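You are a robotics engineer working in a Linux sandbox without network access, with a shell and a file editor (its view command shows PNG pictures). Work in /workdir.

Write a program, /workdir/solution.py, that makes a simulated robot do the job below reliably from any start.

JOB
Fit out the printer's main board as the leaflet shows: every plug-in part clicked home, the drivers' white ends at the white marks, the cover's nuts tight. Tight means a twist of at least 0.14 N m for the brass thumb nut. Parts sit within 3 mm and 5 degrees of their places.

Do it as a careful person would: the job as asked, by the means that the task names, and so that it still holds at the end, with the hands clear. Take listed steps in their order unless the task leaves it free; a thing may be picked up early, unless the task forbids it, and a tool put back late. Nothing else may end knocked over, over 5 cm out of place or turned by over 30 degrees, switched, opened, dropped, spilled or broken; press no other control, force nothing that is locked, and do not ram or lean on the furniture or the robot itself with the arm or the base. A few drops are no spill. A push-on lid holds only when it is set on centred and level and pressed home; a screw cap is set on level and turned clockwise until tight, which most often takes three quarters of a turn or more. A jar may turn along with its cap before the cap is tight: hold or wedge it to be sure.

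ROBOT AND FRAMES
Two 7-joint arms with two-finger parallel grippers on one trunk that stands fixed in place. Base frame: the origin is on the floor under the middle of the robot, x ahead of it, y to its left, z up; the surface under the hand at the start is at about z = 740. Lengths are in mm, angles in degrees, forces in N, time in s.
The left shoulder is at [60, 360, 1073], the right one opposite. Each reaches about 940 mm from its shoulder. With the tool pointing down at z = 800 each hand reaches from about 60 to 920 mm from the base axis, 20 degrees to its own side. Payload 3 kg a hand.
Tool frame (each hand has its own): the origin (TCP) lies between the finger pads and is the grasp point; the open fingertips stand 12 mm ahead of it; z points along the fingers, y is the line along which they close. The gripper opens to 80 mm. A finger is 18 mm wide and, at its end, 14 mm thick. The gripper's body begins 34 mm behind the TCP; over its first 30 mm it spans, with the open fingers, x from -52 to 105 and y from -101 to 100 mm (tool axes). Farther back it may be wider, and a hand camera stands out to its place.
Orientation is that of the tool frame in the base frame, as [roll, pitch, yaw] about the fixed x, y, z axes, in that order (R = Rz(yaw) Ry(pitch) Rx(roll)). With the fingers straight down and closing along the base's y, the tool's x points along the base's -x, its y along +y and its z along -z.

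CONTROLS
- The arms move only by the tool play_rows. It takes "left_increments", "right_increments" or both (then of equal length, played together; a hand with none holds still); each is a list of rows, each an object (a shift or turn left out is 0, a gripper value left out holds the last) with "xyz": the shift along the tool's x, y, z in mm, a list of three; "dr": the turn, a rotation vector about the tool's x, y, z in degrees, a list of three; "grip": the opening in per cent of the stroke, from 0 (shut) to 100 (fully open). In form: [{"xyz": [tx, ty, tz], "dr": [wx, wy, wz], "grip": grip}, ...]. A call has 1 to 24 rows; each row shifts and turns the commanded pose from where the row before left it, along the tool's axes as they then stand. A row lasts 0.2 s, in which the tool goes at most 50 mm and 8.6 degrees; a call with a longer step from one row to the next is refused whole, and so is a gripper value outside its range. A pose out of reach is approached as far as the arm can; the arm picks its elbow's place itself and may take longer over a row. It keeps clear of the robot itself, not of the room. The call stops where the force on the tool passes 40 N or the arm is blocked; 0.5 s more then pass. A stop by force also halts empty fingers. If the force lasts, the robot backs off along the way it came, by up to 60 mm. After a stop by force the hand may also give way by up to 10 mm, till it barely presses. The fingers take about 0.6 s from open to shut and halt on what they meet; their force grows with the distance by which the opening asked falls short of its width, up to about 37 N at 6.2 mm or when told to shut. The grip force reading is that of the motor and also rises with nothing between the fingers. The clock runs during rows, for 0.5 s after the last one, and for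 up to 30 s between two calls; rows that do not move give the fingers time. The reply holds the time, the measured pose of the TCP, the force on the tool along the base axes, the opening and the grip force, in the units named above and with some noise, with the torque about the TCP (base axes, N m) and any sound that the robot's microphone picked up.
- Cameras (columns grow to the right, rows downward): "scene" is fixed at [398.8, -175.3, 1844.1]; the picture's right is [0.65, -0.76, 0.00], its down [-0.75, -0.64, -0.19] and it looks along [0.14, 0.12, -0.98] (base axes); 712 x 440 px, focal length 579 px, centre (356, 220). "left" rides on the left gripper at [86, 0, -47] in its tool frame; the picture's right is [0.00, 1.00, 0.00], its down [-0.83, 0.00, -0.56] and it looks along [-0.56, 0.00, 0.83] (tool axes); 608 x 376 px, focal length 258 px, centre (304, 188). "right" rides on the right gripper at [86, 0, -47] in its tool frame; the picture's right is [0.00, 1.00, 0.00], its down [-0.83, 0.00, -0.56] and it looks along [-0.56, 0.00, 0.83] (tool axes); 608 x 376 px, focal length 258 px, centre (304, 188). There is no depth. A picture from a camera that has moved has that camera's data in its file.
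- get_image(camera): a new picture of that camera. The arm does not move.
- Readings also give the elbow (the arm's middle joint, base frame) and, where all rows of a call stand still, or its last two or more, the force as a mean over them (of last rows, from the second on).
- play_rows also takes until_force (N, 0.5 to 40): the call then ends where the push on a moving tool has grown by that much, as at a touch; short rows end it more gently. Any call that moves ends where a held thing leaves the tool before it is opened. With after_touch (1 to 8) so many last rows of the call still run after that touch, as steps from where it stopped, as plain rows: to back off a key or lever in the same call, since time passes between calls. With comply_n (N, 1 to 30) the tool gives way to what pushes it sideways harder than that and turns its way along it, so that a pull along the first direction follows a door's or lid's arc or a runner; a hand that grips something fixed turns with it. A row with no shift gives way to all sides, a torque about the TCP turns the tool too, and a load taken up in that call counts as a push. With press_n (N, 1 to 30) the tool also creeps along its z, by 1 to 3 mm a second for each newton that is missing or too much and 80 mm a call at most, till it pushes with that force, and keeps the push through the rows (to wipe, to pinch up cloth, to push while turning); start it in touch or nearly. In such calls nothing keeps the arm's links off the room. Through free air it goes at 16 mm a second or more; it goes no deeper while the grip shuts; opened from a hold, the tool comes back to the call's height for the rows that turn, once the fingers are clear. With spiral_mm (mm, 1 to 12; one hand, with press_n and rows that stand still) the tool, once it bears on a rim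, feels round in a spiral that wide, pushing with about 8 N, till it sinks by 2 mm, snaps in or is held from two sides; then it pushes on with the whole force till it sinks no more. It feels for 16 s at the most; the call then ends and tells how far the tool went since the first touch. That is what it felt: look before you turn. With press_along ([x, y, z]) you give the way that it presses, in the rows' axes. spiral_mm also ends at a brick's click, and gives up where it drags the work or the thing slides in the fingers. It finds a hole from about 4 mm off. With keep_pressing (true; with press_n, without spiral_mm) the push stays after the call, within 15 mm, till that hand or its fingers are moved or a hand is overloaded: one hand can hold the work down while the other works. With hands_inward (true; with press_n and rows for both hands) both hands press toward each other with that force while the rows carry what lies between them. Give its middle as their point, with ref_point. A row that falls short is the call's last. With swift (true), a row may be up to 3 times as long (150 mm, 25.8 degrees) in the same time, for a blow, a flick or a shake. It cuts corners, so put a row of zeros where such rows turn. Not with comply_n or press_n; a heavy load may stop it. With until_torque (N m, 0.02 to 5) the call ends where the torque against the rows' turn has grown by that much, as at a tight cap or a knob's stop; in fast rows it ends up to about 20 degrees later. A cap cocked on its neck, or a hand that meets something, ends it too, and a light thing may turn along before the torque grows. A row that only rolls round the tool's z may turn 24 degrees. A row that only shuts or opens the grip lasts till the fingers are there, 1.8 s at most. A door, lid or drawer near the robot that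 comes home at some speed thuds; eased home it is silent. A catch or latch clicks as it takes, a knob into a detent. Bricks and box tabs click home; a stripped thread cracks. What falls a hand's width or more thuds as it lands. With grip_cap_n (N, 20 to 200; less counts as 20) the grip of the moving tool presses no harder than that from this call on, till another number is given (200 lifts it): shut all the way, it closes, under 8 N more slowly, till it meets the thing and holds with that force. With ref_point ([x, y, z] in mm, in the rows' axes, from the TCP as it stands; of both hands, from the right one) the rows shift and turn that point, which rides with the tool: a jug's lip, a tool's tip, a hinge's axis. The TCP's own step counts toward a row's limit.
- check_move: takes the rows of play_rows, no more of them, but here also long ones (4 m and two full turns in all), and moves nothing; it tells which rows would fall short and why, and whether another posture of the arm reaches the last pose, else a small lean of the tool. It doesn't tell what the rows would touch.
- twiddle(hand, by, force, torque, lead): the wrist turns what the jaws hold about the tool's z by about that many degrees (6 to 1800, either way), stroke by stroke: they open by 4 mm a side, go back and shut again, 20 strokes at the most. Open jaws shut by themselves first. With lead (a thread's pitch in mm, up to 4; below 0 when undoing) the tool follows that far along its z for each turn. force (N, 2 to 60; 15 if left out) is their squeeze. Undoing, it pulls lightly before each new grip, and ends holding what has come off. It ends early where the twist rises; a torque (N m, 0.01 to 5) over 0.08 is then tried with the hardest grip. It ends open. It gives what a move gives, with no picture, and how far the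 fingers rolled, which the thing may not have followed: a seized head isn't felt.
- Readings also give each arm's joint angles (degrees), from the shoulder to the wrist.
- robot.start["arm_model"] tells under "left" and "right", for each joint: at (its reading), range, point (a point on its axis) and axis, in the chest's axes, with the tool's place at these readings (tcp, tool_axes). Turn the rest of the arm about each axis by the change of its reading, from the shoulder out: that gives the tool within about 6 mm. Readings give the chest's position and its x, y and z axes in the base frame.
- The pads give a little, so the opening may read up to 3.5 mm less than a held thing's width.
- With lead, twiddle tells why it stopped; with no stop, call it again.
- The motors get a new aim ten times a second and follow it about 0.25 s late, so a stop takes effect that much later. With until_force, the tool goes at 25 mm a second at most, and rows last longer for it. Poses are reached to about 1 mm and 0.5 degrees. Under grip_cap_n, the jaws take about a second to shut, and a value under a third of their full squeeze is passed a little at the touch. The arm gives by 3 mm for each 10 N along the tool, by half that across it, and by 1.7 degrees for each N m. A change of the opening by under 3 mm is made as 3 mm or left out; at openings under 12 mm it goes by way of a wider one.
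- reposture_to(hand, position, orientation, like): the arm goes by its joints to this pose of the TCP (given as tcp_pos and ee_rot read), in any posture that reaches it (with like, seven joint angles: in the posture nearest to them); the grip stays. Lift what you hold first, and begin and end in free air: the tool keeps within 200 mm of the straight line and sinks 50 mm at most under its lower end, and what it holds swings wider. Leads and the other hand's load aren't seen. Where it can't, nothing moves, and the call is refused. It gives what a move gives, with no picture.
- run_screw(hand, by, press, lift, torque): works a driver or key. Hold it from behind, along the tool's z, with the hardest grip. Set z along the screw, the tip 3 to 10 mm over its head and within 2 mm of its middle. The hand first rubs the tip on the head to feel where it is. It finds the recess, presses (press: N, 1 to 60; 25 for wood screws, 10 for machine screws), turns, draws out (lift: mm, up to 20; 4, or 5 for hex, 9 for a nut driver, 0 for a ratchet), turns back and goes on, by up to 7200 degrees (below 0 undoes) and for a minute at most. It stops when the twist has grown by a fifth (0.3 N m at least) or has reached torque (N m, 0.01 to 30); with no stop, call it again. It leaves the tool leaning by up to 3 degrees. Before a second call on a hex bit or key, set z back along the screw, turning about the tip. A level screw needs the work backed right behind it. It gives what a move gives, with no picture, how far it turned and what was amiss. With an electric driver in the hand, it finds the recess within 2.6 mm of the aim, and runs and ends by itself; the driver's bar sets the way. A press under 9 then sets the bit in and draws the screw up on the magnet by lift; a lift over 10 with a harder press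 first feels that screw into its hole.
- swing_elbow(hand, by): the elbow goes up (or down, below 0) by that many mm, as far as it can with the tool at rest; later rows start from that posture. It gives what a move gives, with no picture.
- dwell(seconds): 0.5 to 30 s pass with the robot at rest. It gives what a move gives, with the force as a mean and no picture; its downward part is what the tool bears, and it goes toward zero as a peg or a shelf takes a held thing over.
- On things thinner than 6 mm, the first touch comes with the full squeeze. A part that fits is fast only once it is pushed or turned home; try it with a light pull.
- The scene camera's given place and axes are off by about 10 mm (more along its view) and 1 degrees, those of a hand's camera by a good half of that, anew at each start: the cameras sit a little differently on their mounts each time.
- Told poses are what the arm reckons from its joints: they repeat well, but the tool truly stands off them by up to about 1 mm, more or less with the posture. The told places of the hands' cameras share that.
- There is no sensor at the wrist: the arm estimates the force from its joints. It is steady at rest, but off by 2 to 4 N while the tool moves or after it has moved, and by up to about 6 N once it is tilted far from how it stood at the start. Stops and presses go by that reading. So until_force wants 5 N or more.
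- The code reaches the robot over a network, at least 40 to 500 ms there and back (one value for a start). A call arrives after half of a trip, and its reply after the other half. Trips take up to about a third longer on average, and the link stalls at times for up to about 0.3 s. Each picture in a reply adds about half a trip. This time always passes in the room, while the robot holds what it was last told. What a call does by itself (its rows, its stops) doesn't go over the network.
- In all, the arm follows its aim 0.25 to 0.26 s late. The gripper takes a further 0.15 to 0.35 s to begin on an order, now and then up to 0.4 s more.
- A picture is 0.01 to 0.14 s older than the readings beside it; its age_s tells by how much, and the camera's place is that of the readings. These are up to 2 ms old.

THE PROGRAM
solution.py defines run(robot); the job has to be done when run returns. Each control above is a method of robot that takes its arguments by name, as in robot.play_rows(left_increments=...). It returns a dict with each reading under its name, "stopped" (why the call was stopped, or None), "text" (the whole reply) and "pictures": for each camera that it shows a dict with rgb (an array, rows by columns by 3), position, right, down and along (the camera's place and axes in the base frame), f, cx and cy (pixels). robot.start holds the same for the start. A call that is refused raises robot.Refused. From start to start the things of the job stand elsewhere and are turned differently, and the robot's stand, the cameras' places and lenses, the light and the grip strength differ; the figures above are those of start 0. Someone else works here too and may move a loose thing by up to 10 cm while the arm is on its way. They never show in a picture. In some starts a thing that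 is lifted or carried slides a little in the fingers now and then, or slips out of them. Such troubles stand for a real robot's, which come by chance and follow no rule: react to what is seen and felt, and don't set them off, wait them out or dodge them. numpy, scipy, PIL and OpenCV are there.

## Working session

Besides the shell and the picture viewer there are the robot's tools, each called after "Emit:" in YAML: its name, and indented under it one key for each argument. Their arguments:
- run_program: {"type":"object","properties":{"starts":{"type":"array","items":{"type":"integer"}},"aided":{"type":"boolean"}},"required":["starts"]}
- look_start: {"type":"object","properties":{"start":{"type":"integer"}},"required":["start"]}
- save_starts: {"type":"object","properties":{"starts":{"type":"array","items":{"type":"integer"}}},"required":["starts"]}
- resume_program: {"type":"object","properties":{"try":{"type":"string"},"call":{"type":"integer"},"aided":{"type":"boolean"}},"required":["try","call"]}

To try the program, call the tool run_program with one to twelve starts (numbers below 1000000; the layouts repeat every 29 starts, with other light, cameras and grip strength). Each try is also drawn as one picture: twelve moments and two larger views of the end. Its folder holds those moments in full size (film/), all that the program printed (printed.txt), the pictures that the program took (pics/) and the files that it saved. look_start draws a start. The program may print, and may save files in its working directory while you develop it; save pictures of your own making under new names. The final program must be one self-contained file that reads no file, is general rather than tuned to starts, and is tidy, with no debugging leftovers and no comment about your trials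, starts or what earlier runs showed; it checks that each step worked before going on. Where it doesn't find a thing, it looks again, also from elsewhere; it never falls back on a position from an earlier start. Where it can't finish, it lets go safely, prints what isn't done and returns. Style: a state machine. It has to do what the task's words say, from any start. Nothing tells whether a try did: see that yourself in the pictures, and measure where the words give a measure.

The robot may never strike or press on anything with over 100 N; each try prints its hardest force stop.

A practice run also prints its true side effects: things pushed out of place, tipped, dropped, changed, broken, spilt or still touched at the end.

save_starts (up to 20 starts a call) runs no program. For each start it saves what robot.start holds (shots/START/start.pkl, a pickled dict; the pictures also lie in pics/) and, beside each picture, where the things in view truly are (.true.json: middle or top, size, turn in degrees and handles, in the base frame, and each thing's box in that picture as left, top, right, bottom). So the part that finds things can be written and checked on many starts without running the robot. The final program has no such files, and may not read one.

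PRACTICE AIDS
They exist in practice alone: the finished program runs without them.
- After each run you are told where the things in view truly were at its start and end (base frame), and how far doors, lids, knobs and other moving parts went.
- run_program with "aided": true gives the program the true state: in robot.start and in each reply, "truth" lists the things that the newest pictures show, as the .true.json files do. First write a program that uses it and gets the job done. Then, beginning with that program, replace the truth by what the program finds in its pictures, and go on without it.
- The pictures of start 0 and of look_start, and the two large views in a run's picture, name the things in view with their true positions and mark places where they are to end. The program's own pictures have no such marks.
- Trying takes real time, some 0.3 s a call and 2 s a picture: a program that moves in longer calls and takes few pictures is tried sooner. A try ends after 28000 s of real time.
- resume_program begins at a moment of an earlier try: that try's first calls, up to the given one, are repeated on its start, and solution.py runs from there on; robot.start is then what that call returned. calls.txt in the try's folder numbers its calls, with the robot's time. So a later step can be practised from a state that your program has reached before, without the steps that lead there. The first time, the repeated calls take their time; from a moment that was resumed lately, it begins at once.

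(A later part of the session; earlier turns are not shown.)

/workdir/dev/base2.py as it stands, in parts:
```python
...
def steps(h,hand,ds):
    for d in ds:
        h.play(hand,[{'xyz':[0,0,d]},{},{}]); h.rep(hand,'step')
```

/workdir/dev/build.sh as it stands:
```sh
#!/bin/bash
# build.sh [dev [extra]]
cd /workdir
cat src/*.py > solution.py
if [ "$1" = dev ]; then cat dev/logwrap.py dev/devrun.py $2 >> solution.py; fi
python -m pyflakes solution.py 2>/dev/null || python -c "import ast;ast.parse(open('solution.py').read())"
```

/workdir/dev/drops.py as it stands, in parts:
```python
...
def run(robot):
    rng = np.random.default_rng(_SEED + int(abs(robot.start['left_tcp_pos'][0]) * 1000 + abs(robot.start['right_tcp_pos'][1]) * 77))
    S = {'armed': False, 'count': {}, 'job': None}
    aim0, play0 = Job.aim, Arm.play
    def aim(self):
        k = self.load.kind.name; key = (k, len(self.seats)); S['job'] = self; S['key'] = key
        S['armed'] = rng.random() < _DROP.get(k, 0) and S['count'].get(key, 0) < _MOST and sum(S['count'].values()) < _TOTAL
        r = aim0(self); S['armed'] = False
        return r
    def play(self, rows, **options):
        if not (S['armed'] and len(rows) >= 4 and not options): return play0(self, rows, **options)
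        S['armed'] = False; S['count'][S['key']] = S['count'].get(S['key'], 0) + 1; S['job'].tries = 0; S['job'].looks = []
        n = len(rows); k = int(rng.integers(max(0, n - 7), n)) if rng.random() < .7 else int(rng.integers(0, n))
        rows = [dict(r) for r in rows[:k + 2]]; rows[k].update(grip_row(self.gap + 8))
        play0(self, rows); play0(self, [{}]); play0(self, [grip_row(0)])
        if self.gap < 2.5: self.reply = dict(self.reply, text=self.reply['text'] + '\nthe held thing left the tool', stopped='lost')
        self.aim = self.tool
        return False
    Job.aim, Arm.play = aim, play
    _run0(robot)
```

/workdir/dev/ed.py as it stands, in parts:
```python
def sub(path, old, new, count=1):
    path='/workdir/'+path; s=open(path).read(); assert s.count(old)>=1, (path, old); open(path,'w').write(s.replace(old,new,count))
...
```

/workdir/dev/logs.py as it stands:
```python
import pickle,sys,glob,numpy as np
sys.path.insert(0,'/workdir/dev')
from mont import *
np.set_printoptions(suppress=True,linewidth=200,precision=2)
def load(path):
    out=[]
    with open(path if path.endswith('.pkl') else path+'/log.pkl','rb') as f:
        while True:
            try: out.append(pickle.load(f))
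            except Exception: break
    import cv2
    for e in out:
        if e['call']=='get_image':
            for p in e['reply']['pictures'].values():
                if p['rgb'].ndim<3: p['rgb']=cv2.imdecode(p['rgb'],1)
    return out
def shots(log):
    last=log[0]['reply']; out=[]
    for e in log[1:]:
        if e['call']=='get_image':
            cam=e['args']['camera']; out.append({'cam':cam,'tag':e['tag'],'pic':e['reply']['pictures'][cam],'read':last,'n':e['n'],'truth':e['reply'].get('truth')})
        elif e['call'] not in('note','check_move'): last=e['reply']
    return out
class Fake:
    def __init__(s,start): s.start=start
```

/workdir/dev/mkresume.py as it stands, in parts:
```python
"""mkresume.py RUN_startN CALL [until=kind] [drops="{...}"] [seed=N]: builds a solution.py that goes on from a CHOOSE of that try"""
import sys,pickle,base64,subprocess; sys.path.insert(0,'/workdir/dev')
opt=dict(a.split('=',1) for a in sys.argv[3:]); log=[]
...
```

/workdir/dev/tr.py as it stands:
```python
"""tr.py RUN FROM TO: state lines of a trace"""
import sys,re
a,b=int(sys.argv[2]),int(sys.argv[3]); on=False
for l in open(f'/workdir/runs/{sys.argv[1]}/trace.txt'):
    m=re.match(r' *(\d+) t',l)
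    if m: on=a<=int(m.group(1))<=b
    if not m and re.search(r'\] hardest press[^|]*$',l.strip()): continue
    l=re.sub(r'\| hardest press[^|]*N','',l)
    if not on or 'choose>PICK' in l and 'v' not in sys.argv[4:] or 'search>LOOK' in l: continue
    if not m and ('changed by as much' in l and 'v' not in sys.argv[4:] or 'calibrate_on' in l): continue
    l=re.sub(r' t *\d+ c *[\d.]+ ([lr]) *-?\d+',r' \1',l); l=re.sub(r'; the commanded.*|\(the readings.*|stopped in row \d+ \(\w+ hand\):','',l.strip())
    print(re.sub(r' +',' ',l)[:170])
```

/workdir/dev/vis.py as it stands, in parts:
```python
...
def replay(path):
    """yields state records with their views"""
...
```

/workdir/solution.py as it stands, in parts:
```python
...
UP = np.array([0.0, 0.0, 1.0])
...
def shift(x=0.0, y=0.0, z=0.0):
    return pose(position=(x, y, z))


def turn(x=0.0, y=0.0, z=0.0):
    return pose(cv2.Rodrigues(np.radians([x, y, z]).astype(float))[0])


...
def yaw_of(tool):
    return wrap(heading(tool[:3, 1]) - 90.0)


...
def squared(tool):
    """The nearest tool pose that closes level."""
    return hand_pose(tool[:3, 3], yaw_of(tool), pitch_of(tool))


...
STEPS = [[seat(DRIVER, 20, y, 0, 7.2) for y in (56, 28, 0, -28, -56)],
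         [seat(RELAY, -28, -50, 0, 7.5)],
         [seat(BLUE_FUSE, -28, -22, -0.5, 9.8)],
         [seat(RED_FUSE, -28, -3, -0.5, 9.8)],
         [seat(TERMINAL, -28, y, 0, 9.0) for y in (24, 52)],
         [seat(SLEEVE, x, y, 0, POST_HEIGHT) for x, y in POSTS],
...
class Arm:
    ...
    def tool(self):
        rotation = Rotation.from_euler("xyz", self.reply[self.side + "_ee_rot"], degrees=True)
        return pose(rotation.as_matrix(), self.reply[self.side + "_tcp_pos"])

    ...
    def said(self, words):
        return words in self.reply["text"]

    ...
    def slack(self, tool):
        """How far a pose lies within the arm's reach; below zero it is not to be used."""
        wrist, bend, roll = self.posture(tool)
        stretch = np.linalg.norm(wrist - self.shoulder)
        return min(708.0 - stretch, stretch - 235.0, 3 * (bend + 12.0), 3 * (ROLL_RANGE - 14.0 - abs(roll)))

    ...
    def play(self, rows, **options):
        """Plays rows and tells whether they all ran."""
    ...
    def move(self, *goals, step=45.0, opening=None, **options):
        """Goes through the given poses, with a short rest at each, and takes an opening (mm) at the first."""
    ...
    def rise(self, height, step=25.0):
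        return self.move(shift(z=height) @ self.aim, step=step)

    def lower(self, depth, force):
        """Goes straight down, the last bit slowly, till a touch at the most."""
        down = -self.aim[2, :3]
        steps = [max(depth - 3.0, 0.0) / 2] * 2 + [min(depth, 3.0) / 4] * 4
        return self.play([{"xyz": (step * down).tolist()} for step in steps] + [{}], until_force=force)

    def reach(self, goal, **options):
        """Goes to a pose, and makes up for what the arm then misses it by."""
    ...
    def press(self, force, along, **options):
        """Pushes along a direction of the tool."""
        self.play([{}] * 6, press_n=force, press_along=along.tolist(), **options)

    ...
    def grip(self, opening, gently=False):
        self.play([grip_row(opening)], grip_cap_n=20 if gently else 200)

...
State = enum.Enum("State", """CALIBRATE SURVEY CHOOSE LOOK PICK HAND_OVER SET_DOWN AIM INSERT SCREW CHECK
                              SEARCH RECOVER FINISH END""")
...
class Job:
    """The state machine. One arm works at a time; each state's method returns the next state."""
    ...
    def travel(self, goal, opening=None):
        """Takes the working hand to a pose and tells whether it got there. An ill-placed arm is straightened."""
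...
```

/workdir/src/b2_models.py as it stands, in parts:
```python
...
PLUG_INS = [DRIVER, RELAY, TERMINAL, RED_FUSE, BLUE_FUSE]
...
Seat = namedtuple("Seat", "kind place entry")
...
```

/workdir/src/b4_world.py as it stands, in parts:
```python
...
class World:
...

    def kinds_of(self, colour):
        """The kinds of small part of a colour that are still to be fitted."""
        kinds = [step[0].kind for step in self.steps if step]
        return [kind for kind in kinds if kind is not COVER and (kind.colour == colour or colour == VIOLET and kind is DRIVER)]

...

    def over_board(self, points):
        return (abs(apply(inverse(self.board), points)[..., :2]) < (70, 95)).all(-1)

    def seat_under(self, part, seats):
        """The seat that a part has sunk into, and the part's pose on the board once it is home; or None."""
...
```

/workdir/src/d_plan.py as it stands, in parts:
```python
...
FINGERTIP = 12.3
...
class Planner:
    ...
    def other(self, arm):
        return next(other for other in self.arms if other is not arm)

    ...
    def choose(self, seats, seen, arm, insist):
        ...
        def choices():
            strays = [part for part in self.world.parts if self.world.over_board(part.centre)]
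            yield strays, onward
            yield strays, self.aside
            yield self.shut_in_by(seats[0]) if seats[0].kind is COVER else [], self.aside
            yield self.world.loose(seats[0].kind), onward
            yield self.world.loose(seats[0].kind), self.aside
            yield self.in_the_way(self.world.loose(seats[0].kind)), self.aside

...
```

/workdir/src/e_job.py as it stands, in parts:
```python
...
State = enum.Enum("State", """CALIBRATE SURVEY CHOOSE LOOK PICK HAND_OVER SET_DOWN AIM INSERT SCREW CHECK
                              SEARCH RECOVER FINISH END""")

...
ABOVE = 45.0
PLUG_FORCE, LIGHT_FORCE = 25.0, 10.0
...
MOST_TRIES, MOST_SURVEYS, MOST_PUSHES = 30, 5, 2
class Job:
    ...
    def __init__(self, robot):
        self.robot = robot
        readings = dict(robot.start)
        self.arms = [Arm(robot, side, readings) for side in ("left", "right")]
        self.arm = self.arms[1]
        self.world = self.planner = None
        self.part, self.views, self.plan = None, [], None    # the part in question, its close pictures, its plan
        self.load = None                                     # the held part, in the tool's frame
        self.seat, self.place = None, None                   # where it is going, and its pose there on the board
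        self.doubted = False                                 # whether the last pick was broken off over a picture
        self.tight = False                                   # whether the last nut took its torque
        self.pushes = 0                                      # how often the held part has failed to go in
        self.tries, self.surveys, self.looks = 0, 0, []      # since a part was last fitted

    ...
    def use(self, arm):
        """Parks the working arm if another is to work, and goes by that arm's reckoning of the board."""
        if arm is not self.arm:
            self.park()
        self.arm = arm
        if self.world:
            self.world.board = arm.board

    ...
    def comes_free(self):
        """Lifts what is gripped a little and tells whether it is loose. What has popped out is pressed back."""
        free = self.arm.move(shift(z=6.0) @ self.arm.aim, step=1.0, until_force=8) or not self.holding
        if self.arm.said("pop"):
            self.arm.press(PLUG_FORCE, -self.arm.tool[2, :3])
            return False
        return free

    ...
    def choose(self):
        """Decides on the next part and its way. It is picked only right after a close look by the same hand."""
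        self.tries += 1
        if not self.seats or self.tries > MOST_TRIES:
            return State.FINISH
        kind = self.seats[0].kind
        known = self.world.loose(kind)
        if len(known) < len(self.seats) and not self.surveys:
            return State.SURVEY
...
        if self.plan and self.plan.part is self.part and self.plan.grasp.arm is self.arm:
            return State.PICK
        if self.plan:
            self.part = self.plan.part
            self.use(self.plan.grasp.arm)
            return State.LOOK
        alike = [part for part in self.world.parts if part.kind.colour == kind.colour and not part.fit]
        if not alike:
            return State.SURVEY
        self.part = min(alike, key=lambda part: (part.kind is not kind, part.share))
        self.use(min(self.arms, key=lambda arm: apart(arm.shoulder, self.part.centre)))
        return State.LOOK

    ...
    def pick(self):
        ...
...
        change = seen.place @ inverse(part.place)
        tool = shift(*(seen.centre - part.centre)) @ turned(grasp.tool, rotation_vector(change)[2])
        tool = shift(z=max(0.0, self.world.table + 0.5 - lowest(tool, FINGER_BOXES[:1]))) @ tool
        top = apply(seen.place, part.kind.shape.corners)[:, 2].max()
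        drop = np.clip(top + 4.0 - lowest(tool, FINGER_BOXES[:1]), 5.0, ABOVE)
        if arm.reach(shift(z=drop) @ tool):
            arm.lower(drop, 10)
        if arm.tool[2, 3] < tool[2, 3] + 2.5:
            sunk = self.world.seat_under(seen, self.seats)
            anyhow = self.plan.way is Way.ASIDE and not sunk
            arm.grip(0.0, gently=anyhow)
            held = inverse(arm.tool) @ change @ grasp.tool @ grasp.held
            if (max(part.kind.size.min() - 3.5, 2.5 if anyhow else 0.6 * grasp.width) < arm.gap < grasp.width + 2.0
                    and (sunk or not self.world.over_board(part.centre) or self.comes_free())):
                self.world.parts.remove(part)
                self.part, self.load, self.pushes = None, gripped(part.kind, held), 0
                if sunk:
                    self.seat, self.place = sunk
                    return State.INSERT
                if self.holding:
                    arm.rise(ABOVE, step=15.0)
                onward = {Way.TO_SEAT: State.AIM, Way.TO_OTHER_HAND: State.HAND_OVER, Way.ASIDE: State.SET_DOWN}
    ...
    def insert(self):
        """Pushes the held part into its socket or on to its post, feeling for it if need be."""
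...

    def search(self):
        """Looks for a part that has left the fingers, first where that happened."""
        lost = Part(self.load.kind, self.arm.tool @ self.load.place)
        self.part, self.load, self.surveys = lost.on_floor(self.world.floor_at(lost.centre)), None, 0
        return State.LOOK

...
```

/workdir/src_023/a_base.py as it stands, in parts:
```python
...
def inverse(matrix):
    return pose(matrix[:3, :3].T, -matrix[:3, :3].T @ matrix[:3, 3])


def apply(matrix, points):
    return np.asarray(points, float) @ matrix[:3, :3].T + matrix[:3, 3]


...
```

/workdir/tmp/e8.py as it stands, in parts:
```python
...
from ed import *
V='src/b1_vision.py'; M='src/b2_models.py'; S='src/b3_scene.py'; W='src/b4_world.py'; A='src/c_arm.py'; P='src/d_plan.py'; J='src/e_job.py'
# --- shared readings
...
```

```bash
cd /workdir; python dev/mkresume.py 026_start17 565 until=sleeve; cat >> solution.py <<'E'

def _free(self):
    arm = self.arm
    for k in range(14):
        arm.move(shift(z=1.5) @ arm.aim, step=1.5); arm.play([{}] * 3)
        print('lift', k, arm.tool[:3, 3].round(1), round(yaw_of(arm.tool), 1), arm.reply[arm.side + '_wrist_force'], arm.gap, 'pop' * arm.said('pop'))
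    return True
Job.comes_free = _free
_sd = Job.set_down
def _set_down(self):
    r = _sd(self); arm = self.arm
    for st in STEPS[0][4:], STEPS[1], STEPS[3], STEPS[4][:1]:
        s = st[0]; tool = squared(self.world.board @ s.place @ shift(z=s.kind.hold) @ turn(y=180))
        if arm.slack(tool) < 0: tool = tool @ turn(z=180)
        self.travel(shift(z=40) @ tool, s.kind.size[1] + 8); arm.reach(shift(z=20) @ tool); arm.lower(20, 10); arm.grip(0); out = []
        for k in range(8):
            arm.play([{'xyz': [0, 0, -1.0]}] + [{}] * 3); out.append((round(arm.tool[2, 3] - tool[2, 3], 1), arm.reply[arm.side + '_wrist_force'][2], 'pop' * arm.said('pop')))
            if arm.said('pop'): break
        print(s.kind.name, out)
        arm.snapped = False; arm.press(25, UP); print(arm.snapped); arm.grip(arm.gap + 8); arm.rise(45)
    return State.END
Job.set_down = _set_down
E
```

```text
(no output)
```

Emit:
resume_program:
  try: "026_start17"
  call: 565

```text
start 17: the program ran to its end; ended at 1745 s after 103 calls; force stops 0; side effects: none; picture: runs/028_start17/film.png
truly, at the start (base frame, mm): spacer sleeve middle [771.0, -22.0, 746.0], turned -90.0 degrees; spacer sleeve middle [806.0, 168.0, 766.0], turned 172.0 degrees; spacer sleeve middle [511.0, -8.0, 760.0], turned -149.0 degrees; spacer sleeve middle [554.0, -4.0, 760.0], turned -47.0 degrees; fan cover middle [763.0, -325.0, 752.0], turned -167.0 degrees; motor driver middle [688.0, 173.0, 751.0], turned -132.0 degrees; motor driver middle [555.0, 212.0, 751.0], turned 30.0 degrees; motor driver middle [606.0, 73.0, 751.0], turned -58.0 degrees; motor driver middle [574.0, 130.0, 751.0], turned -112.0 degrees; motor driver middle [478.0, -96.0, 751.0], turned -50.0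 degrees; terminal block middle [473.0, -19.0, 751.0], turned -42.0 degrees; terminal block middle [536.0, -100.0, 751.0], turned 118.0 degrees; red fuse middle [728.0, 315.0, 743.0], turned -54.0 degrees; blue fuse middle [503.0, 252.0, 743.0], turned -143.0 degrees; yellow relay middle [520.0, -386.0, 753.0], turned 31.0 degrees; brass thumb nut middle [730.0, 270.0, 748.0], turned -52.0 degrees
truly, at the end (base frame, mm): spacer sleeve middle [630.0, -145.0, 776.0], turned 3.0 degrees; spacer sleeve middle [730.0, 5.0, 776.0], turned -72.0 degrees; spacer sleeve middle [476.0, -15.0, 746.0], turned 89.0 degrees; spacer sleeve middle [630.0, 5.0, 776.0], turned -131.0 degrees; fan cover middle [763.0, -325.0, 752.0], turned -167.0 degrees; motor driver middle [700.0, -100.0, 769.0], turned -90.0 degrees; motor driver middle [700.0, -70.0, 767.0], turned -90.0 degrees; motor driver middle [700.0, -42.0, 767.0], turned -90.0 degrees; motor driver middle [700.0, -14.0, 767.0], turned -90.0 degrees; motor driver middle [700.0, -126.0, 767.0], turned -90.0 degrees; terminal block middle [652.0, -18.0, 768.0], turned 90.0 degrees; terminal block middle [652.0, -46.0, 768.0], turned 90.0 degrees; red fuse middle [652.0, -73.0, 765.0], turned -90.0 degrees; blue fuse middle [652.0, -91.0, 766.0], turned -90.0 degrees; yellow relay middle [652.0, -120.0, 769.0], turned 90.0 degrees; brass thumb nut middle [730.0, 270.0, 748.0], turned -52.0 degrees
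lift 0 [676.6 -92.9 770.2] 1.1 [-0.3, 1.2, -3.2] 32.1 
lift 1 [676.6 -92.9 770.4] 1.1 [0.6, 1.6, -5.0] 31.9 
lift 2 [676.6 -92.9 770.9] 1.1 [2.1, 2.2, -8.4] 31.9 
lift 3 [676.6 -93.2 771.8] 1.1 [2.9, 2.5, -10.0] 31.7 
lift 4 [676.3 -93.1 772.6] 1.1 [3.0, 2.5, -9.9] 31.5 
lift 5 [677.  -92.5 780.3] 0.8 [-1.1, 2.1, 0.7] 17.8 
lift 6 [676.6 -92.6 781.6] 0.7 [-1.6, 1.7, 0.9] 17.2 
lift 7 [676.5 -92.5 782.3] 0.7 [-1.2, 1.9, 0.0] 16.8 
lift 8 [676.4 -92.6 784.4] 0.7 [-0.2, 2.2, 0.2] 15.1 
lift 9 [676.5 -92.3 785.8] 0.7 [-1.2, 1.8, -0.6] 14.7 
lift 10 [677.2 -91.1 789.3] 0.3 [-0.7, 5.0, 3.6] 11.5 
lift 11 [676.7 -91.  789.4] 0.3 [1.2, 5.5, 0.8] 11.5 
lift 12 [676.6 -91.6 790.7] 0.2 [0.2, 4.4, 0.7] 11.5 
lift 13 [676.5 -92.5 792.2] 0.2 [-0.4, 3.7, 0.9] 11.5 
driver [(np.float64(1.0), -2.4, ''), (np.float64(1.1), -3.0, ''), (np.float64(1.5), -5.1, ''), (np.float64(2.5), -5.2, ''), (np.float64(8.7), 0.9, 'pop')]
True
relay [(np.float64(0.7), 0.5, ''), (np.float64(0.7), -2.8, ''), (np.float64(0.7), -5.9, ''), (np.float64(0.8), -8.7, ''), (np.float64(1.9), -10.0, ''), (np.float64(2.6), -10.0, ''), (np.float64(8.5), 1.1, 'pop')]
True
red fuse [(np.float64(0.5), -0.3, ''), (np.float64(0.5), -3.2, ''), (np.float64(0.5), -6.3, ''), (np.float64(1.4), -8.5, ''), (np.float64(2.8), -8.4, ''), (np.float64(3.3), -8.7, ''), (np.float64(9.0), 1.2, 'pop')]
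True
terminal block [(np.float64(0.1), -1.7, ''), (np.float64(0.1), -5.6, ''), (np.float64(0.1), -8.7, ''), (np.float64(0.1), -11.8, ''), (np.float64(0.2), -14.7, ''), (np.float64(5.5), 0.3, 'pop')]
True
Not done: 1 x sleeve
Not done: 1 x cover
Not done: 4 x nut
```

```bash
cd /workdir; cat > tmp/e9.py <<'E'
import sys; sys.path.insert(0,'/workdir/dev')
from ed import *
V='src/b1_vision.py'; M='src/b2_models.py'; S='src/b3_scene.py'; W='src/b4_world.py'; A='src/c_arm.py'; P='src/d_plan.py'; J='src/e_job.py'
sub(J,"self.arm.move(shift(z=6.0) @ self.arm.aim, step=1.0, until_force=8)","self.arm.move(shift(z=12.0) @ self.arm.aim, step=1.0, until_force=25)")
sub(J,"SEARCH RECOVER","PRESS_HOME SEARCH RECOVER")
sub(W,"    def kinds_of(",'''    def plugged_in_near(self, point):
        """The filled sockets next to a point."""
        return [seat for step, empty in zip(STEPS, self.steps) for seat in step
                if seat.kind in PLUG_INS and not any(seat is other for other in empty)
                and np.linalg.norm(apply(self.board @ seat.place, seat.kind.middle) - point) < 42]

    def kinds_of(''')
sub(W,"    def over_board(",'''    def strays(self):
        return [part for part in self.parts if self.over_board(part.centre)]

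    def over_board(''')
sub(P,"""            strays = [part for part in self.world.parts if self.world.over_board(part.centre)]
            yield strays, onward
            yield strays, self.aside
""","""            yield self.world.strays(), onward
            yield self.world.strays(), self.aside
""")
sub(J,"""        self.pushes = 0 ""","""        self.disturbed = []                                  # filled sockets beside which a part was picked up
        self.pushes = 0 """)
sub(J,"""        self.tries += 1
        if not self.seats or self.tries > MOST_TRIES:
            return State.FINISH
""","""        if self.disturbed and not self.world.strays():
            return State.PRESS_HOME
        self.tries += 1
        if not self.seats or self.tries > MOST_TRIES:
            return State.FINISH
""")
sub(J,"""        if arm.tool[2, 3] < tool[2, 3] + 2.5:
            sunk = self.world.seat_under(seen, self.seats)
""","""        sunk = self.world.seat_under(seen, self.seats)
        if not sunk and self.world.over_board(seen.centre) and any(self.world.steps[:-1]):
            self.disturbed += [seat for seat in self.world.plugged_in_near(seen.centre)
                               if not any(seat is other for other in self.disturbed)]
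        if arm.tool[2, 3] < tool[2, 3] + 2.5:
""")
sub(J,"    def search(",'''    def press_home(self):
        """Pushes with shut fingers on a fitted part that may have been lifted."""
        seat = self.disturbed.pop()
        for arm, angle in itertools.product((self.arm, self.planner.other(self.arm)), (0, 180)):
            touch = shift(z=seat.kind.size[2] + FINGERTIP) @ turn(z=angle) @ turn(y=180)
            fitting = self.planner.fitting(arm, seat.kind, inverse(touch), [seat])
            if fitting:
                self.use(arm)
                if self.travel(squared(shift(z=15.0) @ arm.board @ fitting[1] @ touch), 0.0):
                    arm.lower(17.0, 7)
                    arm.press(PLUG_FORCE, UP)
                arm.rise(ABOVE)
                break
        self.part = None
        return State.CHOOSE

    def search(''')
E
python tmp/e9.py; python - <<'E'
import re
s=open('/workdir/src/b2_models.py').read()
print(re.findall(r'.*Seat.*',s))
E
python dev/mkresume.py 026_start17 565 until=cover
```

```text
['Seat = namedtuple("Seat", "kind place entry")', '    return Seat(kind, shift(x, y, z) @ turn(z=-90), entry)']
```

Emit:
resume_program:
  try: "026_start17"
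  call: 565

```text
start 17: the program ran to its end; ended at 1749 s after 94 calls; force stops 0; side effects: none; picture: runs/029_start17/film.png
truly, at the start (base frame, mm): spacer sleeve middle [771.0, -22.0, 746.0], turned -90.0 degrees; spacer sleeve middle [806.0, 168.0, 766.0], turned 172.0 degrees; spacer sleeve middle [511.0, -8.0, 760.0], turned -149.0 degrees; spacer sleeve middle [554.0, -4.0, 760.0], turned -47.0 degrees; fan cover middle [763.0, -325.0, 752.0], turned -167.0 degrees; motor driver middle [688.0, 173.0, 751.0], turned -132.0 degrees; motor driver middle [555.0, 212.0, 751.0], turned 30.0 degrees; motor driver middle [606.0, 73.0, 751.0], turned -58.0 degrees; motor driver middle [574.0, 130.0, 751.0], turned -112.0 degrees; motor driver middle [478.0, -96.0, 751.0], turned -50.0 degrees; terminal block middle [473.0, -19.0, 751.0], turned -42.0 degrees; terminal block middle [536.0, -100.0, 751.0], turned 118.0 degrees; red fuse middle [728.0, 315.0, 743.0], turned -54.0 degrees; blue fuse middle [503.0, 252.0, 743.0], turned -143.0 degrees; yellow relay middle [520.0, -386.0, 753.0], turned 31.0 degrees; brass thumb nut middle [730.0, 270.0, 748.0], turned -52.0 degrees
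truly, at the end (base frame, mm): spacer sleeve middle [630.0, -145.0, 776.0], turned 3.0 degrees; spacer sleeve middle [730.0, 5.0, 776.0], turned -72.0 degrees; spacer sleeve middle [730.0, -145.0, 776.0], turned -172.0 degrees; spacer sleeve middle [630.0, 5.0, 776.0], turned -131.0 degrees; fan cover middle [680.0, -69.0, 808.0], turned -90.0 degrees; motor driver middle [701.0, -99.0, 768.0], turned -90.0 degrees; motor driver middle [700.0, -70.0, 767.0], turned -90.0 degrees; motor driver middle [700.0, -42.0, 767.0], turned -90.0 degrees; motor driver middle [700.0, -14.0, 767.0], turned -90.0 degrees; motor driver middle [700.0, -126.0, 767.0], turned -90.0 degrees; terminal block middle [652.0, -18.0, 768.0], turned 90.0 degrees; terminal block middle [652.0, -46.0, 768.0], turned 91.0 degrees; red fuse middle [652.0, -73.0, 766.0], turned -90.0 degrees; blue fuse middle [652.0, -91.0, 766.0], turned -89.0 degrees; yellow relay middle [652.0, -120.0, 769.0], turned 90.0 degrees; brass thumb nut middle [730.0, 270.0, 748.0], turned -52.0 degrees
Not done: 4 x nut
```

```bash
cd /workdir; python dev/tr.py 029_start17 0 110 v | cut -c1-150 | head -30; python - <<'E'
import sys; sys.path.insert(0,'/workdir/dev')
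from vis import *
R=replay('runs/029_start17')
for r in R:
    if r['state']=='press_home':
        for e in r['calls']: print(e['n'],{k:v for k,v in e['args'].items() if 'incr' not in k},e['reply']['right_tcp_pos'],e['reply']['right_wrist_force'],e['reply']['right_finger_gap'])
E
```

```text
0 r choose>LOOK sleeve [678. -92. 762.] ASIDE o8 p-0
3 r look>CHOOSE sleeve [ 661.9 -107.7 762.5] y46 t90 s0.89 f0.79
7 r choose>PICK sleeve [676. -94. 762.] ASIDE o5 p-0
16 play_rows {} [676.0, -93.6, 815.1] the held thing left the tool
7 r pick>SEARCH gap 11.8 held [19.7 0. 7.2] p-90.0 s1.00 f0.00
16 r look>CHOOSE sleeve [ 661.5 -108. 764. ] y46 t90 s0.95 f0.77
20 r choose>PICK sleeve [675. -94. 764.] ASIDE o5 p-0
20 r pick>SET_DOWN gap 11.3 held [20.3 0. 7.2] p-90.0 s1.00 f0.00
30 play_rows {} [480.1, -19.5, 759.2] the force on the tool changed by as much as was asked
28 r set_down>CHOOSE
32 r choose>PRESS_HOME sleeve [675. -94. 764.] ASIDE o5 p-0
32 r press_home>CHOOSE
32 r choose>PRESS_HOME sleeve [675. -94. 764.] ASIDE o5 p-0
32 r press_home>CHOOSE
32 r choose>PRESS_HOME sleeve [675. -94. 764.] ASIDE o5 p-0
32 r press_home>CHOOSE
32 r choose>PRESS_HOME sleeve [675. -94. 764.] ASIDE o5 p-0
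32 r press_home>CHOOSE
32 r choose>PRESS_HOME sleeve [675. -94. 764.] ASIDE o5 p-0
37 play_rows {} [700.2, -97.8, 793.9] the force on the tool changed by as much as was asked
32 l press_home>CHOOSE
39 l choose>PRESS_HOME sleeve [675. -94. 764.] ASIDE o5 p-0
39 l press_home>CHOOSE
39 l choose>LOOK sleeve [480. -20. 745.] TO_OTHER_HAND o12 p-0
39 l look>CHOOSE sleeve [460. -17. 745.3] y1 t90 s1.00 f0.99
43 l choose>PICK sleeve [480. -17. 745.] TO_OTHER_HAND o12 p-0
43 l pick>HAND_OVER gap 11.5 held [13.8 0. 7.7] p-89.7 s1.00 f0.00
find_offered d [-0.4 -0.7 0.2] rot [-0.2 0.1 0.1] s0.89 f1.00
find_offered d [-0. 0. -0.2] rot [ 0. -0. -0.] s0.91 f0.90
51 r hand_over>AIM gap 11.8 held [-0.3 -0. 37.3] p-0.1 s1.00 f0.00
33 {} [518.6, -471.1, 952.6] [1.1, 0.1, 0.0] 80.0
34 {'hand': 'right', 'by': 300} [518.7, -470.8, 952.6] [1.1, 0.1, -0.1] 80.0
35 {'hand': 'right', 'position': [620.2, -500.0, 952.9000000000001], 'orientation': [180.0, 0.0, 180.0], 'like': [-15.0, 15.0, 0.0, 120.0, 0.0, 45.0, -15.0]} [621.0, -500.0, 953.0] [-0.2, 0.1, -0.5] 80.0
36 {} [620.1, -499.8, 953.1] [0.5, -1.1, -1.2] 80.0
37 {'until_force': 7} [620.0, -499.9, 953.1] [0.7, -1.2, -1.1] 80.0
38 {'press_n': 25.0, 'press_along': [0.0, 0.0, 1.0]} [619.3, -499.7, 953.8] [0.7, -1.3, -1.0] 80.0
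39 {} [620.1, -500.2, 953.0] [1.4, -1.8, -1.1] 80.0
```

```bash
cd /workdir && ls && wc -l src/* && cat src/e_job.py
```

```text
cases
dev
pics
runs
shots
solution.py
src
src_023
start0
tmp
    85 src/a_base.py
   371 src/b1_vision.py
   110 src/b2_models.py
   349 src/b3_scene.py
   154 src/b4_world.py
   179 src/c_arm.py
   294 src/d_plan.py
   442 src/e_job.py
  1984 total


# ---------------------------------------------------------------------------------------------
# The job
# ---------------------------------------------------------------------------------------------

State = enum.Enum("State", """CALIBRATE SURVEY CHOOSE LOOK PICK HAND_OVER SET_DOWN AIM INSERT SCREW CHECK
                              PRESS_HOME SEARCH RECOVER FINISH END""")

# Sets of overview pictures: the camera's shift ahead and outward, its height and the hand's yaw outward.
OVERVIEWS = [(0, 0, 1060, 0), (40, -110, 990, -30), (-30, 70, 1010, 20), (-60, -150, 960, -70)]
# Pictures of the board for calibration: the hand's yaw outward, its pitch and the camera's distance.
BOARD_VIEWS = [(45, 0, 190), (0, 0, 190), (0, 30, 200), (-45, 30, 190), (-45, -15, 170), (-70, 0, 150), (-90, 15, 170),
               (-90, -15, 170), (-135, 0, 190), (-165, 0, 190)]
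MEETING = (470.0, 0.0, 900.0)
ABOVE = 45.0
PLUG_FORCE, LIGHT_FORCE = 25.0, 10.0
LIGHT_SQUEEZE, HARD_SQUEEZE = 15.0, 60.0
SNUG_TORQUE, FINAL_TORQUES = 0.1, (0.2, 0.2, 0.18, 0.16, 0.15)
MOST_TRIES, MOST_SURVEYS, MOST_PUSHES = 30, 5, 2


class Job:
    """The state machine. One arm works at a time; each state's method returns the next state."""

    def __init__(self, robot):
        self.robot = robot
        readings = dict(robot.start)
        self.arms = [Arm(robot, side, readings) for side in ("left", "right")]
        self.arm = self.arms[1]
        self.world = self.planner = None
        self.part, self.views, self.plan = None, [], None    # the part in question, its close pictures, its plan
        self.load = None                                     # the held part, in the tool's frame
        self.seat, self.place = None, None                   # where it is going, and its pose there on the board
        self.doubted = False                                 # whether the last pick was broken off over a picture
        self.tight = False                                   # whether the last nut took its torque
        self.disturbed = []                                  # filled sockets beside which a part was picked up
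        self.pushes = 0                                      # how often the held part has failed to go in
        self.tries, self.surveys, self.looks = 0, 0, []      # since a part was last fitted

    def run(self):
        state = State.CALIBRATE
        while state is not State.END:
            try:
                state = getattr(self, state.name.lower())()
            except (self.robot.Refused, ValueError, cv2.error) as fault:
                print(f"{state.name} was broken off: {fault}")
                state = State.END if state is State.FINISH else State.RECOVER
        for step in filter(None, self.world.steps if self.world else STEPS):
            print(f"Not done: {len(step)} x {step[0].kind.name}")

    # ----- Helpers

    @property
    def seats(self):
        """The empty seats of the leaflet's current step."""
        return next(filter(None, self.world.steps), [])

    @property
    def holding(self):
        return self.arm.gap > 2.5 and not self.arm.said("left the tool")

    def follow_route(self, goal, opening):
        way = self.planner.route(self.arm, goal, self.load) if self.planner else [goal]
        return self.arm.move(*way, opening=opening)

    def travel(self, goal, opening=None):
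        """Takes the working hand to a pose and tells whether it got there. An ill-placed arm is straightened."""
        if self.arm.wound_up and not self.load and apart(self.arm.aim[:3, 3], goal[:3, 3]) > 150:
            self.park()
        arrived = self.follow_route(goal, opening)
        if self.arm.cramped and not self.arm.reply["stopped"]:
            self.park()
            arrived = self.follow_route(goal, opening)
        return arrived

    def park(self):
        if self.follow_route(self.arm.from_shoulder(UPRIGHT_AT), None if self.load else STROKE) or self.arm.cramped:
            self.arm.straighten()

    def use(self, arm):
        """Parks the working arm if another is to work, and goes by that arm's reckoning of the board."""
        if arm is not self.arm:
            self.park()
        self.arm = arm
        if self.world:
            self.world.board = arm.board

    def release(self):
        self.arm.grip(self.arm.gap + RELEASE + 1.0)
        self.arm.rise(ABOVE)
        self.load = None

    def overviews(self):
        """Pictures of the whole table from both hands, from other places than the last time."""
        ahead, outward, height, yaw = OVERVIEWS[self.surveys % len(OVERVIEWS)]
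        self.surveys += 1
        views = []
        for arm in self.arms:
            self.use(arm)
            for x, y in ((430, 360), (630, 360), (630, 90), (430, 90)):
                sight = hand_pose((0, 0, 0), yaw * arm.outward, 18)
                tool = shift(*((x + ahead, (y + outward) * arm.outward, height) - (sight @ arm.mount)[:3, 3])) @ sight
                if arm.slack(tool) > 0:
                    self.travel(tool, STROKE)
                    views.append(arm.look())
        return views

    def board_views(self, board):
        """Close pictures of the board from many sides, with the fingers at two openings."""
        arm, views = self.arm, []
        points = self.planner.world.obstacles(board[:3, 3], [])
        for yaw, pitch, distance in BOARD_VIEWS:
            tool = arm.viewpoint(apply(board, (-10, 0, 0)), yaw * arm.outward, pitch, distance)
            if arm.slack(tool) > 0 and tool[2, 3] > board[2, 3] + 69 and room(tool, hand_boxes(STROKE, 0), points, (0,)) > 6:
                self.travel(tool, (STROKE, 30.0)[len(views) % 2])
                views.append(arm.look())
        return views

    def looks_at(self, part):
        """How many close looks have been taken where a part is."""
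        return sum(apart(point, part.centre) < 25 for point in self.looks)

    def close_views(self, part):
        views = []
        for tool in self.planner.viewpoints(self.arm, part, self.looks_at(part)) or ():
            self.travel(tool, STROKE)
            views.append(self.arm.look())
        self.looks.append(part.centre)
        return views

    def comes_free(self):
        """Lifts what is gripped a little and tells whether it is loose. What has popped out is pressed back."""
        free = self.arm.move(shift(z=12.0) @ self.arm.aim, step=1.0, until_force=25) or not self.holding
        if self.arm.said("pop"):
            self.arm.press(PLUG_FORCE, -self.arm.tool[2, :3])
            return False
        return free

    def suspect(self, seat):
        """Notes that a part may have fallen into a seat, so that it gets a close look."""
        self.world.parts.append(Part(seat.kind, self.world.board @ seat.place))

    def tool_over_seat(self, height):
        """The tool pose that has the held part at a height over its seat."""
        return squared(self.world.board @ shift(z=height) @ self.place @ inverse(self.load.place))

    def height_over_seat(self):
        return (inverse(self.world.board) @ self.arm.tool @ self.load.place)[2, 3] - self.place[2, 3]

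    # ----- States

    def calibrate(self):
        """Finds the board, corrects both cameras and finds everything else."""
        if self.surveys >= MOST_SURVEYS:
            return State.FINISH
        views = self.overviews()
        for arm in self.arms:
            calibrate_on_pads(arm, [view for view in views if view.arm is arm])
        board = find_board(views)
        if board is None:
            return State.CALIBRATE
        self.planner = Planner(World(board, views), self.arms)
        for arm in reversed(self.arms):
            self.use(arm)
            arm.board, fit = calibrate_on_board(arm, self.board_views(board), board)
            if fit < 0.45:
                return State.CALIBRATE
        self.world = self.planner.world = World(self.arm.board, views)
        self.world.survey(views)
        return State.CHOOSE

    def survey(self):
        if self.surveys >= MOST_SURVEYS:
            return State.FINISH
        self.part, self.planner.misses = None, []
        self.world.survey(self.overviews())
        seat = self.seats[self.surveys % len(self.seats)]
        if len(self.world.loose(seat.kind)) < len(self.seats):
            self.suspect(seat)
        return State.CHOOSE

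    def choose(self):
        """Decides on the next part and its way. It is picked only right after a close look by the same hand."""
        if self.disturbed and not self.world.strays():
            return State.PRESS_HOME
        self.tries += 1
        if not self.seats or self.tries > MOST_TRIES:
            return State.FINISH
        kind = self.seats[0].kind
        known = self.world.loose(kind)
        if len(known) < len(self.seats) and not self.surveys:
            return State.SURVEY
        self.plan = self.planner.choose(self.seats, self.part, self.arm, self.part and self.looks_at(self.part) > 2)
        if self.plan and self.plan.part is self.part and self.plan.grasp.arm is self.arm:
            return State.PICK
        if self.plan:
            self.part = self.plan.part
            self.use(self.plan.grasp.arm)
            return State.LOOK
        alike = [part for part in self.world.parts if part.kind.colour == kind.colour and not part.fit]
        if not alike:
            return State.SURVEY
        self.part = min(alike, key=lambda part: (part.kind is not kind, part.share))
        self.use(min(self.arms, key=lambda arm: apart(arm.shoulder, self.part.centre)))
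        return State.LOOK

    def look(self):
        """Takes two close pictures of a part and its surroundings."""
        world, expected = self.world, self.part
        if not self.planner.viewpoints(self.arm, expected):
            self.use(self.planner.other(self.arm))
        self.part, self.views = None, self.close_views(expected)
        if not self.views:
            return State.SURVEY
        world.take_in(self.views, expected.centre)
        self.part = world.find_again(expected, self.views)
        return State.CHOOSE

    def pick(self):
        """Makes sure from just above that the part is still there, grips it and lifts it."""
        arm, part, grasp = self.arm, self.part, self.plan.grasp
        if not self.travel(shift(z=ABOVE) @ grasp.tool, grasp.opening):
            return State.LOOK
        view, arm.snapped = arm.look(), False
        self.doubted = not self.doubted and share_of(part.kind.shape, part.place, [view]) < 0.15
        if self.doubted:
            return State.LOOK
        seen = settle(part, self.views + [view], self.world)
        change = seen.place @ inverse(part.place)
        tool = shift(*(seen.centre - part.centre)) @ turned(grasp.tool, rotation_vector(change)[2])
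        tool = shift(z=max(0.0, self.world.table + 0.5 - lowest(tool, FINGER_BOXES[:1]))) @ tool
        top = apply(seen.place, part.kind.shape.corners)[:, 2].max()
        drop = np.clip(top + 4.0 - lowest(tool, FINGER_BOXES[:1]), 5.0, ABOVE)
        if arm.reach(shift(z=drop) @ tool):
            arm.lower(drop, 10)
        sunk = self.world.seat_under(seen, self.seats)
        if not sunk and self.world.over_board(seen.centre) and any(self.world.steps[:-1]):
            self.disturbed += [seat for seat in self.world.plugged_in_near(seen.centre)
                               if not any(seat is other for other in self.disturbed)]
        if arm.tool[2, 3] < tool[2, 3] + 2.5:
            anyhow = self.plan.way is Way.ASIDE and not sunk
            arm.grip(0.0, gently=anyhow)
            held = inverse(arm.tool) @ change @ grasp.tool @ grasp.held
            if (max(part.kind.size.min() - 3.5, 2.5 if anyhow else 0.6 * grasp.width) < arm.gap < grasp.width + 2.0
                    and (sunk or not self.world.over_board(part.centre) or self.comes_free())):
                self.world.parts.remove(part)
                self.part, self.load, self.pushes = None, gripped(part.kind, held), 0
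                if sunk:
                    self.seat, self.place = sunk
                    return State.INSERT
                if self.holding:
                    arm.rise(ABOVE, step=15.0)
                onward = {Way.TO_SEAT: State.AIM, Way.TO_OTHER_HAND: State.HAND_OVER, Way.ASIDE: State.SET_DOWN}
                return onward[self.plan.way] if self.holding else State.SEARCH
            arm.grip(grasp.opening)
        self.planner.misses.append(grasp.tool)
        arm.rise(ABOVE)
        return State.LOOK

    def hand_over(self):
        """Offers the top of a part to the other hand, which looks at it and takes it."""
        giver, taker, kind = self.arm, self.planner.other(self.arm), self.load.kind
        hold = taker_hold(kind, self.load.place)
        spread_angle = np.degrees(np.arccos(np.clip((self.load.place @ hold)[2, 2], -1, 1)))
        meeting = hand_pose(MEETING + UP * max(0.0, spread_angle - 100.0), -90.0 * giver.outward, -spread_angle / 2)
        arrived = self.travel(meeting)
        if not (arrived and self.holding):
            return State.SET_DOWN if self.holding else State.SEARCH
        offered = Part(kind, taker.board @ inverse(giver.board) @ giver.tool @ self.load.place)
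        width, views = giver.gap + 1.0, []
        for backs in ((140.0, 60.0), (25.0,)):
            arrived = arrived and taker.move(*(squared(offered.place @ hold @ shift(z=-back)) for back in backs),
                                             opening=width + 12.0)
            views.append(taker.look())
            offered = find_offered(offered, views, giver)
        goal = squared(offered.place @ hold)
        if arrived and offered.share > 0.2 and taker.reach(goal @ shift(z=-14.0)):
            taker.move(taker.aim @ shift(z=14.0), until_force=8)
            taker.grip(0.0)
        taken = width - 7.0 < taker.gap < width + 3.0
        if taken:
            self.load = gripped(kind, inverse(taker.tool) @ offered.place)
        keeper, leaver = (taker, giver) if taken else (giver, taker)
        leaver.grip(width + 12.0)
        leaver.move(leaver.aim @ shift(z=-25.0), leaver.aim @ shift(z=-140.0), step=30.0)
        self.arm, load, self.load = leaver, self.load, None
        self.use(keeper)
        self.load = load
        return State.SEARCH if not self.holding else State.AIM if taken else State.SET_DOWN

    def set_down(self):
        """Puts the held part down at a free spot. If it touches early at two spots, it has slid in the fingers."""
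        arm, load = self.arm, self.load
        for leeway in (8.0, ABOVE, ABOVE):
            spot = self.planner.spot(arm, load, self.seats)
            if spot is None:
                return State.FINISH
            arrived = self.travel(shift(z=ABOVE) @ spot) and self.holding
            if arrived:
                arm.lower(ABOVE, 7)
            if not self.holding:
                return State.SEARCH
            self.world.parts.append(Part(load.kind, spot @ load.place).on_floor(self.world.table))
            if arrived and arm.tool[2, 3] < spot[2, 3] + leeway:
                self.release()
                return State.CHOOSE
        return State.FINISH

    def aim(self):
        """Brings the held part over its seat, sees how it sits in the hand and lowers it till it touches."""
        arm, kind = self.arm, self.load.kind
        self.tries += 1
        fitting = ready_to_fit(kind, self.load.place) and self.planner.fitting(arm, kind, self.load.place, self.seats)
        if not fitting or self.tries > MOST_TRIES:
            return State.SET_DOWN
        self.seat, self.place = fitting
        self.world.board = arm.board
        arrived = self.travel(self.tool_over_seat(self.seat.entry + 14.0))
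        if not (arrived and self.holding):
            return State.SET_DOWN if self.holding else State.SEARCH
        view, arm.snapped = arm.look(), False
        self.load = find_in_hand(self.load, view)
        self.world.board = find_board_again(self.world, view, self.load)
        if not ready_to_fit(kind, self.load.place):
            return State.SET_DOWN
        if arm.reach(self.tool_over_seat(self.seat.entry + 3.5), until_force=8):
            arm.move(shift(z=-self.seat.entry - 6.0) @ arm.aim, until_force=7)
        if self.holding and self.height_over_seat() > self.seat.entry + 4.0:
            self.suspect(self.seat)
            return State.SET_DOWN
        return State.INSERT if self.holding else State.SEARCH

    def insert(self):
        """Pushes the held part into its socket or on to its post, feeling for it if need be."""
        arm, kind = self.arm, self.load.kind
        force, down = PLUG_FORCE if kind in PLUG_INS else LIGHT_FORCE, -self.load.place[:3, 2]

        def home():
            if kind is NUT:
                return arm.said("held from two sides")
            return arm.snapped if kind in PLUG_INS else self.height_over_seat() < 4.0

        if kind in PLUG_INS or kind is not NUT and not home():
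            arm.press(force, down)
        if self.holding and not home():
            arm.press(force, down, spiral_mm=4)
        if self.holding and not home() and arm.move(shift(z=30.0) @ arm.tool, until_force=20):
            self.pushes += 1
            if self.pushes < MOST_PUSHES:
                return State.AIM
            self.suspect(self.seat)
            return State.SET_DOWN
        return State.SEARCH if not self.holding else State.SCREW if kind is NUT else State.CHECK

    def screw(self):
        """Runs a nut down its post with a light grip and tightens it with the hardest."""
        arm, over_post = self.arm, apply(self.world.board @ self.place, (0, 0, NUT.hold + 1.0))

        def twist(angle, squeeze, torque):
            rose = arm.twiddle(angle, squeeze, torque)
            arm.reach(hand_pose(over_post, yaw_of(arm.tool)))
            return rose

        self.load = None
        for _ in range(4):
            if twist(800, LIGHT_SQUEEZE, SNUG_TORQUE):
                break
        self.tight = any(twist(300, HARD_SQUEEZE, torque) for torque in FINAL_TORQUES)
        arm.rise(ABOVE)
        arm.unwind()
        return State.CHECK

    def check(self):
        """Lets go of a fitted part and sees whether it sits in its place, in doubt from further sides."""
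        kind, seated = self.seat.kind, self.world.board @ self.place

        def in_place(part):
            return part.share > 0.2 and part.fit > 0.2 and abs(part.place[2, 3] - seated[2, 3]) < 2.5

        if self.load:
            self.release()
        self.views = [self.arm.look()]
        part = find_fitted(kind, seated, self.views)
        if not in_place(part):
            self.views += self.close_views(part)
            part = find_fitted(kind, seated, self.views)
        self.world.board = self.arm.board
        if in_place(part):
            if kind is NUT and not self.tight:
                print("Not done: a nut is on its post, but not known to be tight")
            self.world.add_fitted(self.seat, self.place)
            self.tries, self.surveys, self.looks, self.planner.misses = 0, 0, [], []
            return State.CHOOSE
        self.part = part
        if part.share > 0.4 and part.fit > 0.3:
            self.world.parts.append(part)
            return State.CHOOSE
        return State.LOOK

    def press_home(self):
        """Pushes with shut fingers on a fitted part that may have been lifted."""
        seat = self.disturbed.pop()
        for arm, angle in itertools.product((self.arm, self.planner.other(self.arm)), (0, 180)):
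            touch = shift(z=seat.kind.size[2] + FINGERTIP) @ turn(z=angle) @ turn(y=180)
            fitting = self.planner.fitting(arm, seat.kind, inverse(touch), [seat])
            if fitting:
                self.use(arm)
                if self.travel(squared(shift(z=15.0) @ arm.board @ fitting[1] @ touch), 0.0):
                    arm.lower(17.0, 7)
                    arm.press(PLUG_FORCE, UP)
                arm.rise(ABOVE)
                break
        self.part = None
        return State.CHOOSE

    def search(self):
        """Looks for a part that has left the fingers, first where that happened."""
        lost = Part(self.load.kind, self.arm.tool @ self.load.place)
        self.part, self.load, self.surveys = lost.on_floor(self.world.floor_at(lost.centre)), None, 0
        return State.LOOK

    def recover(self):
        """Goes on after a state was broken off."""
        self.tries, self.part = self.tries + 2, None
        for arm in self.arms:
            arm.aim = arm.tool
        if self.tries > MOST_TRIES:
            return State.FINISH
        return State.SET_DOWN if self.load else State.CHOOSE if self.world else State.CALIBRATE

    def finish(self):
        """Puts down what is still held and takes both hands out of the way."""
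        if self.load:
            self.arm.move(at_height(self.arm.aim, self.world.table + FINGERTIP), until_force=7)
            self.release()
        self.park()
        return State.END


def run(robot):
    Job(robot).run()
```

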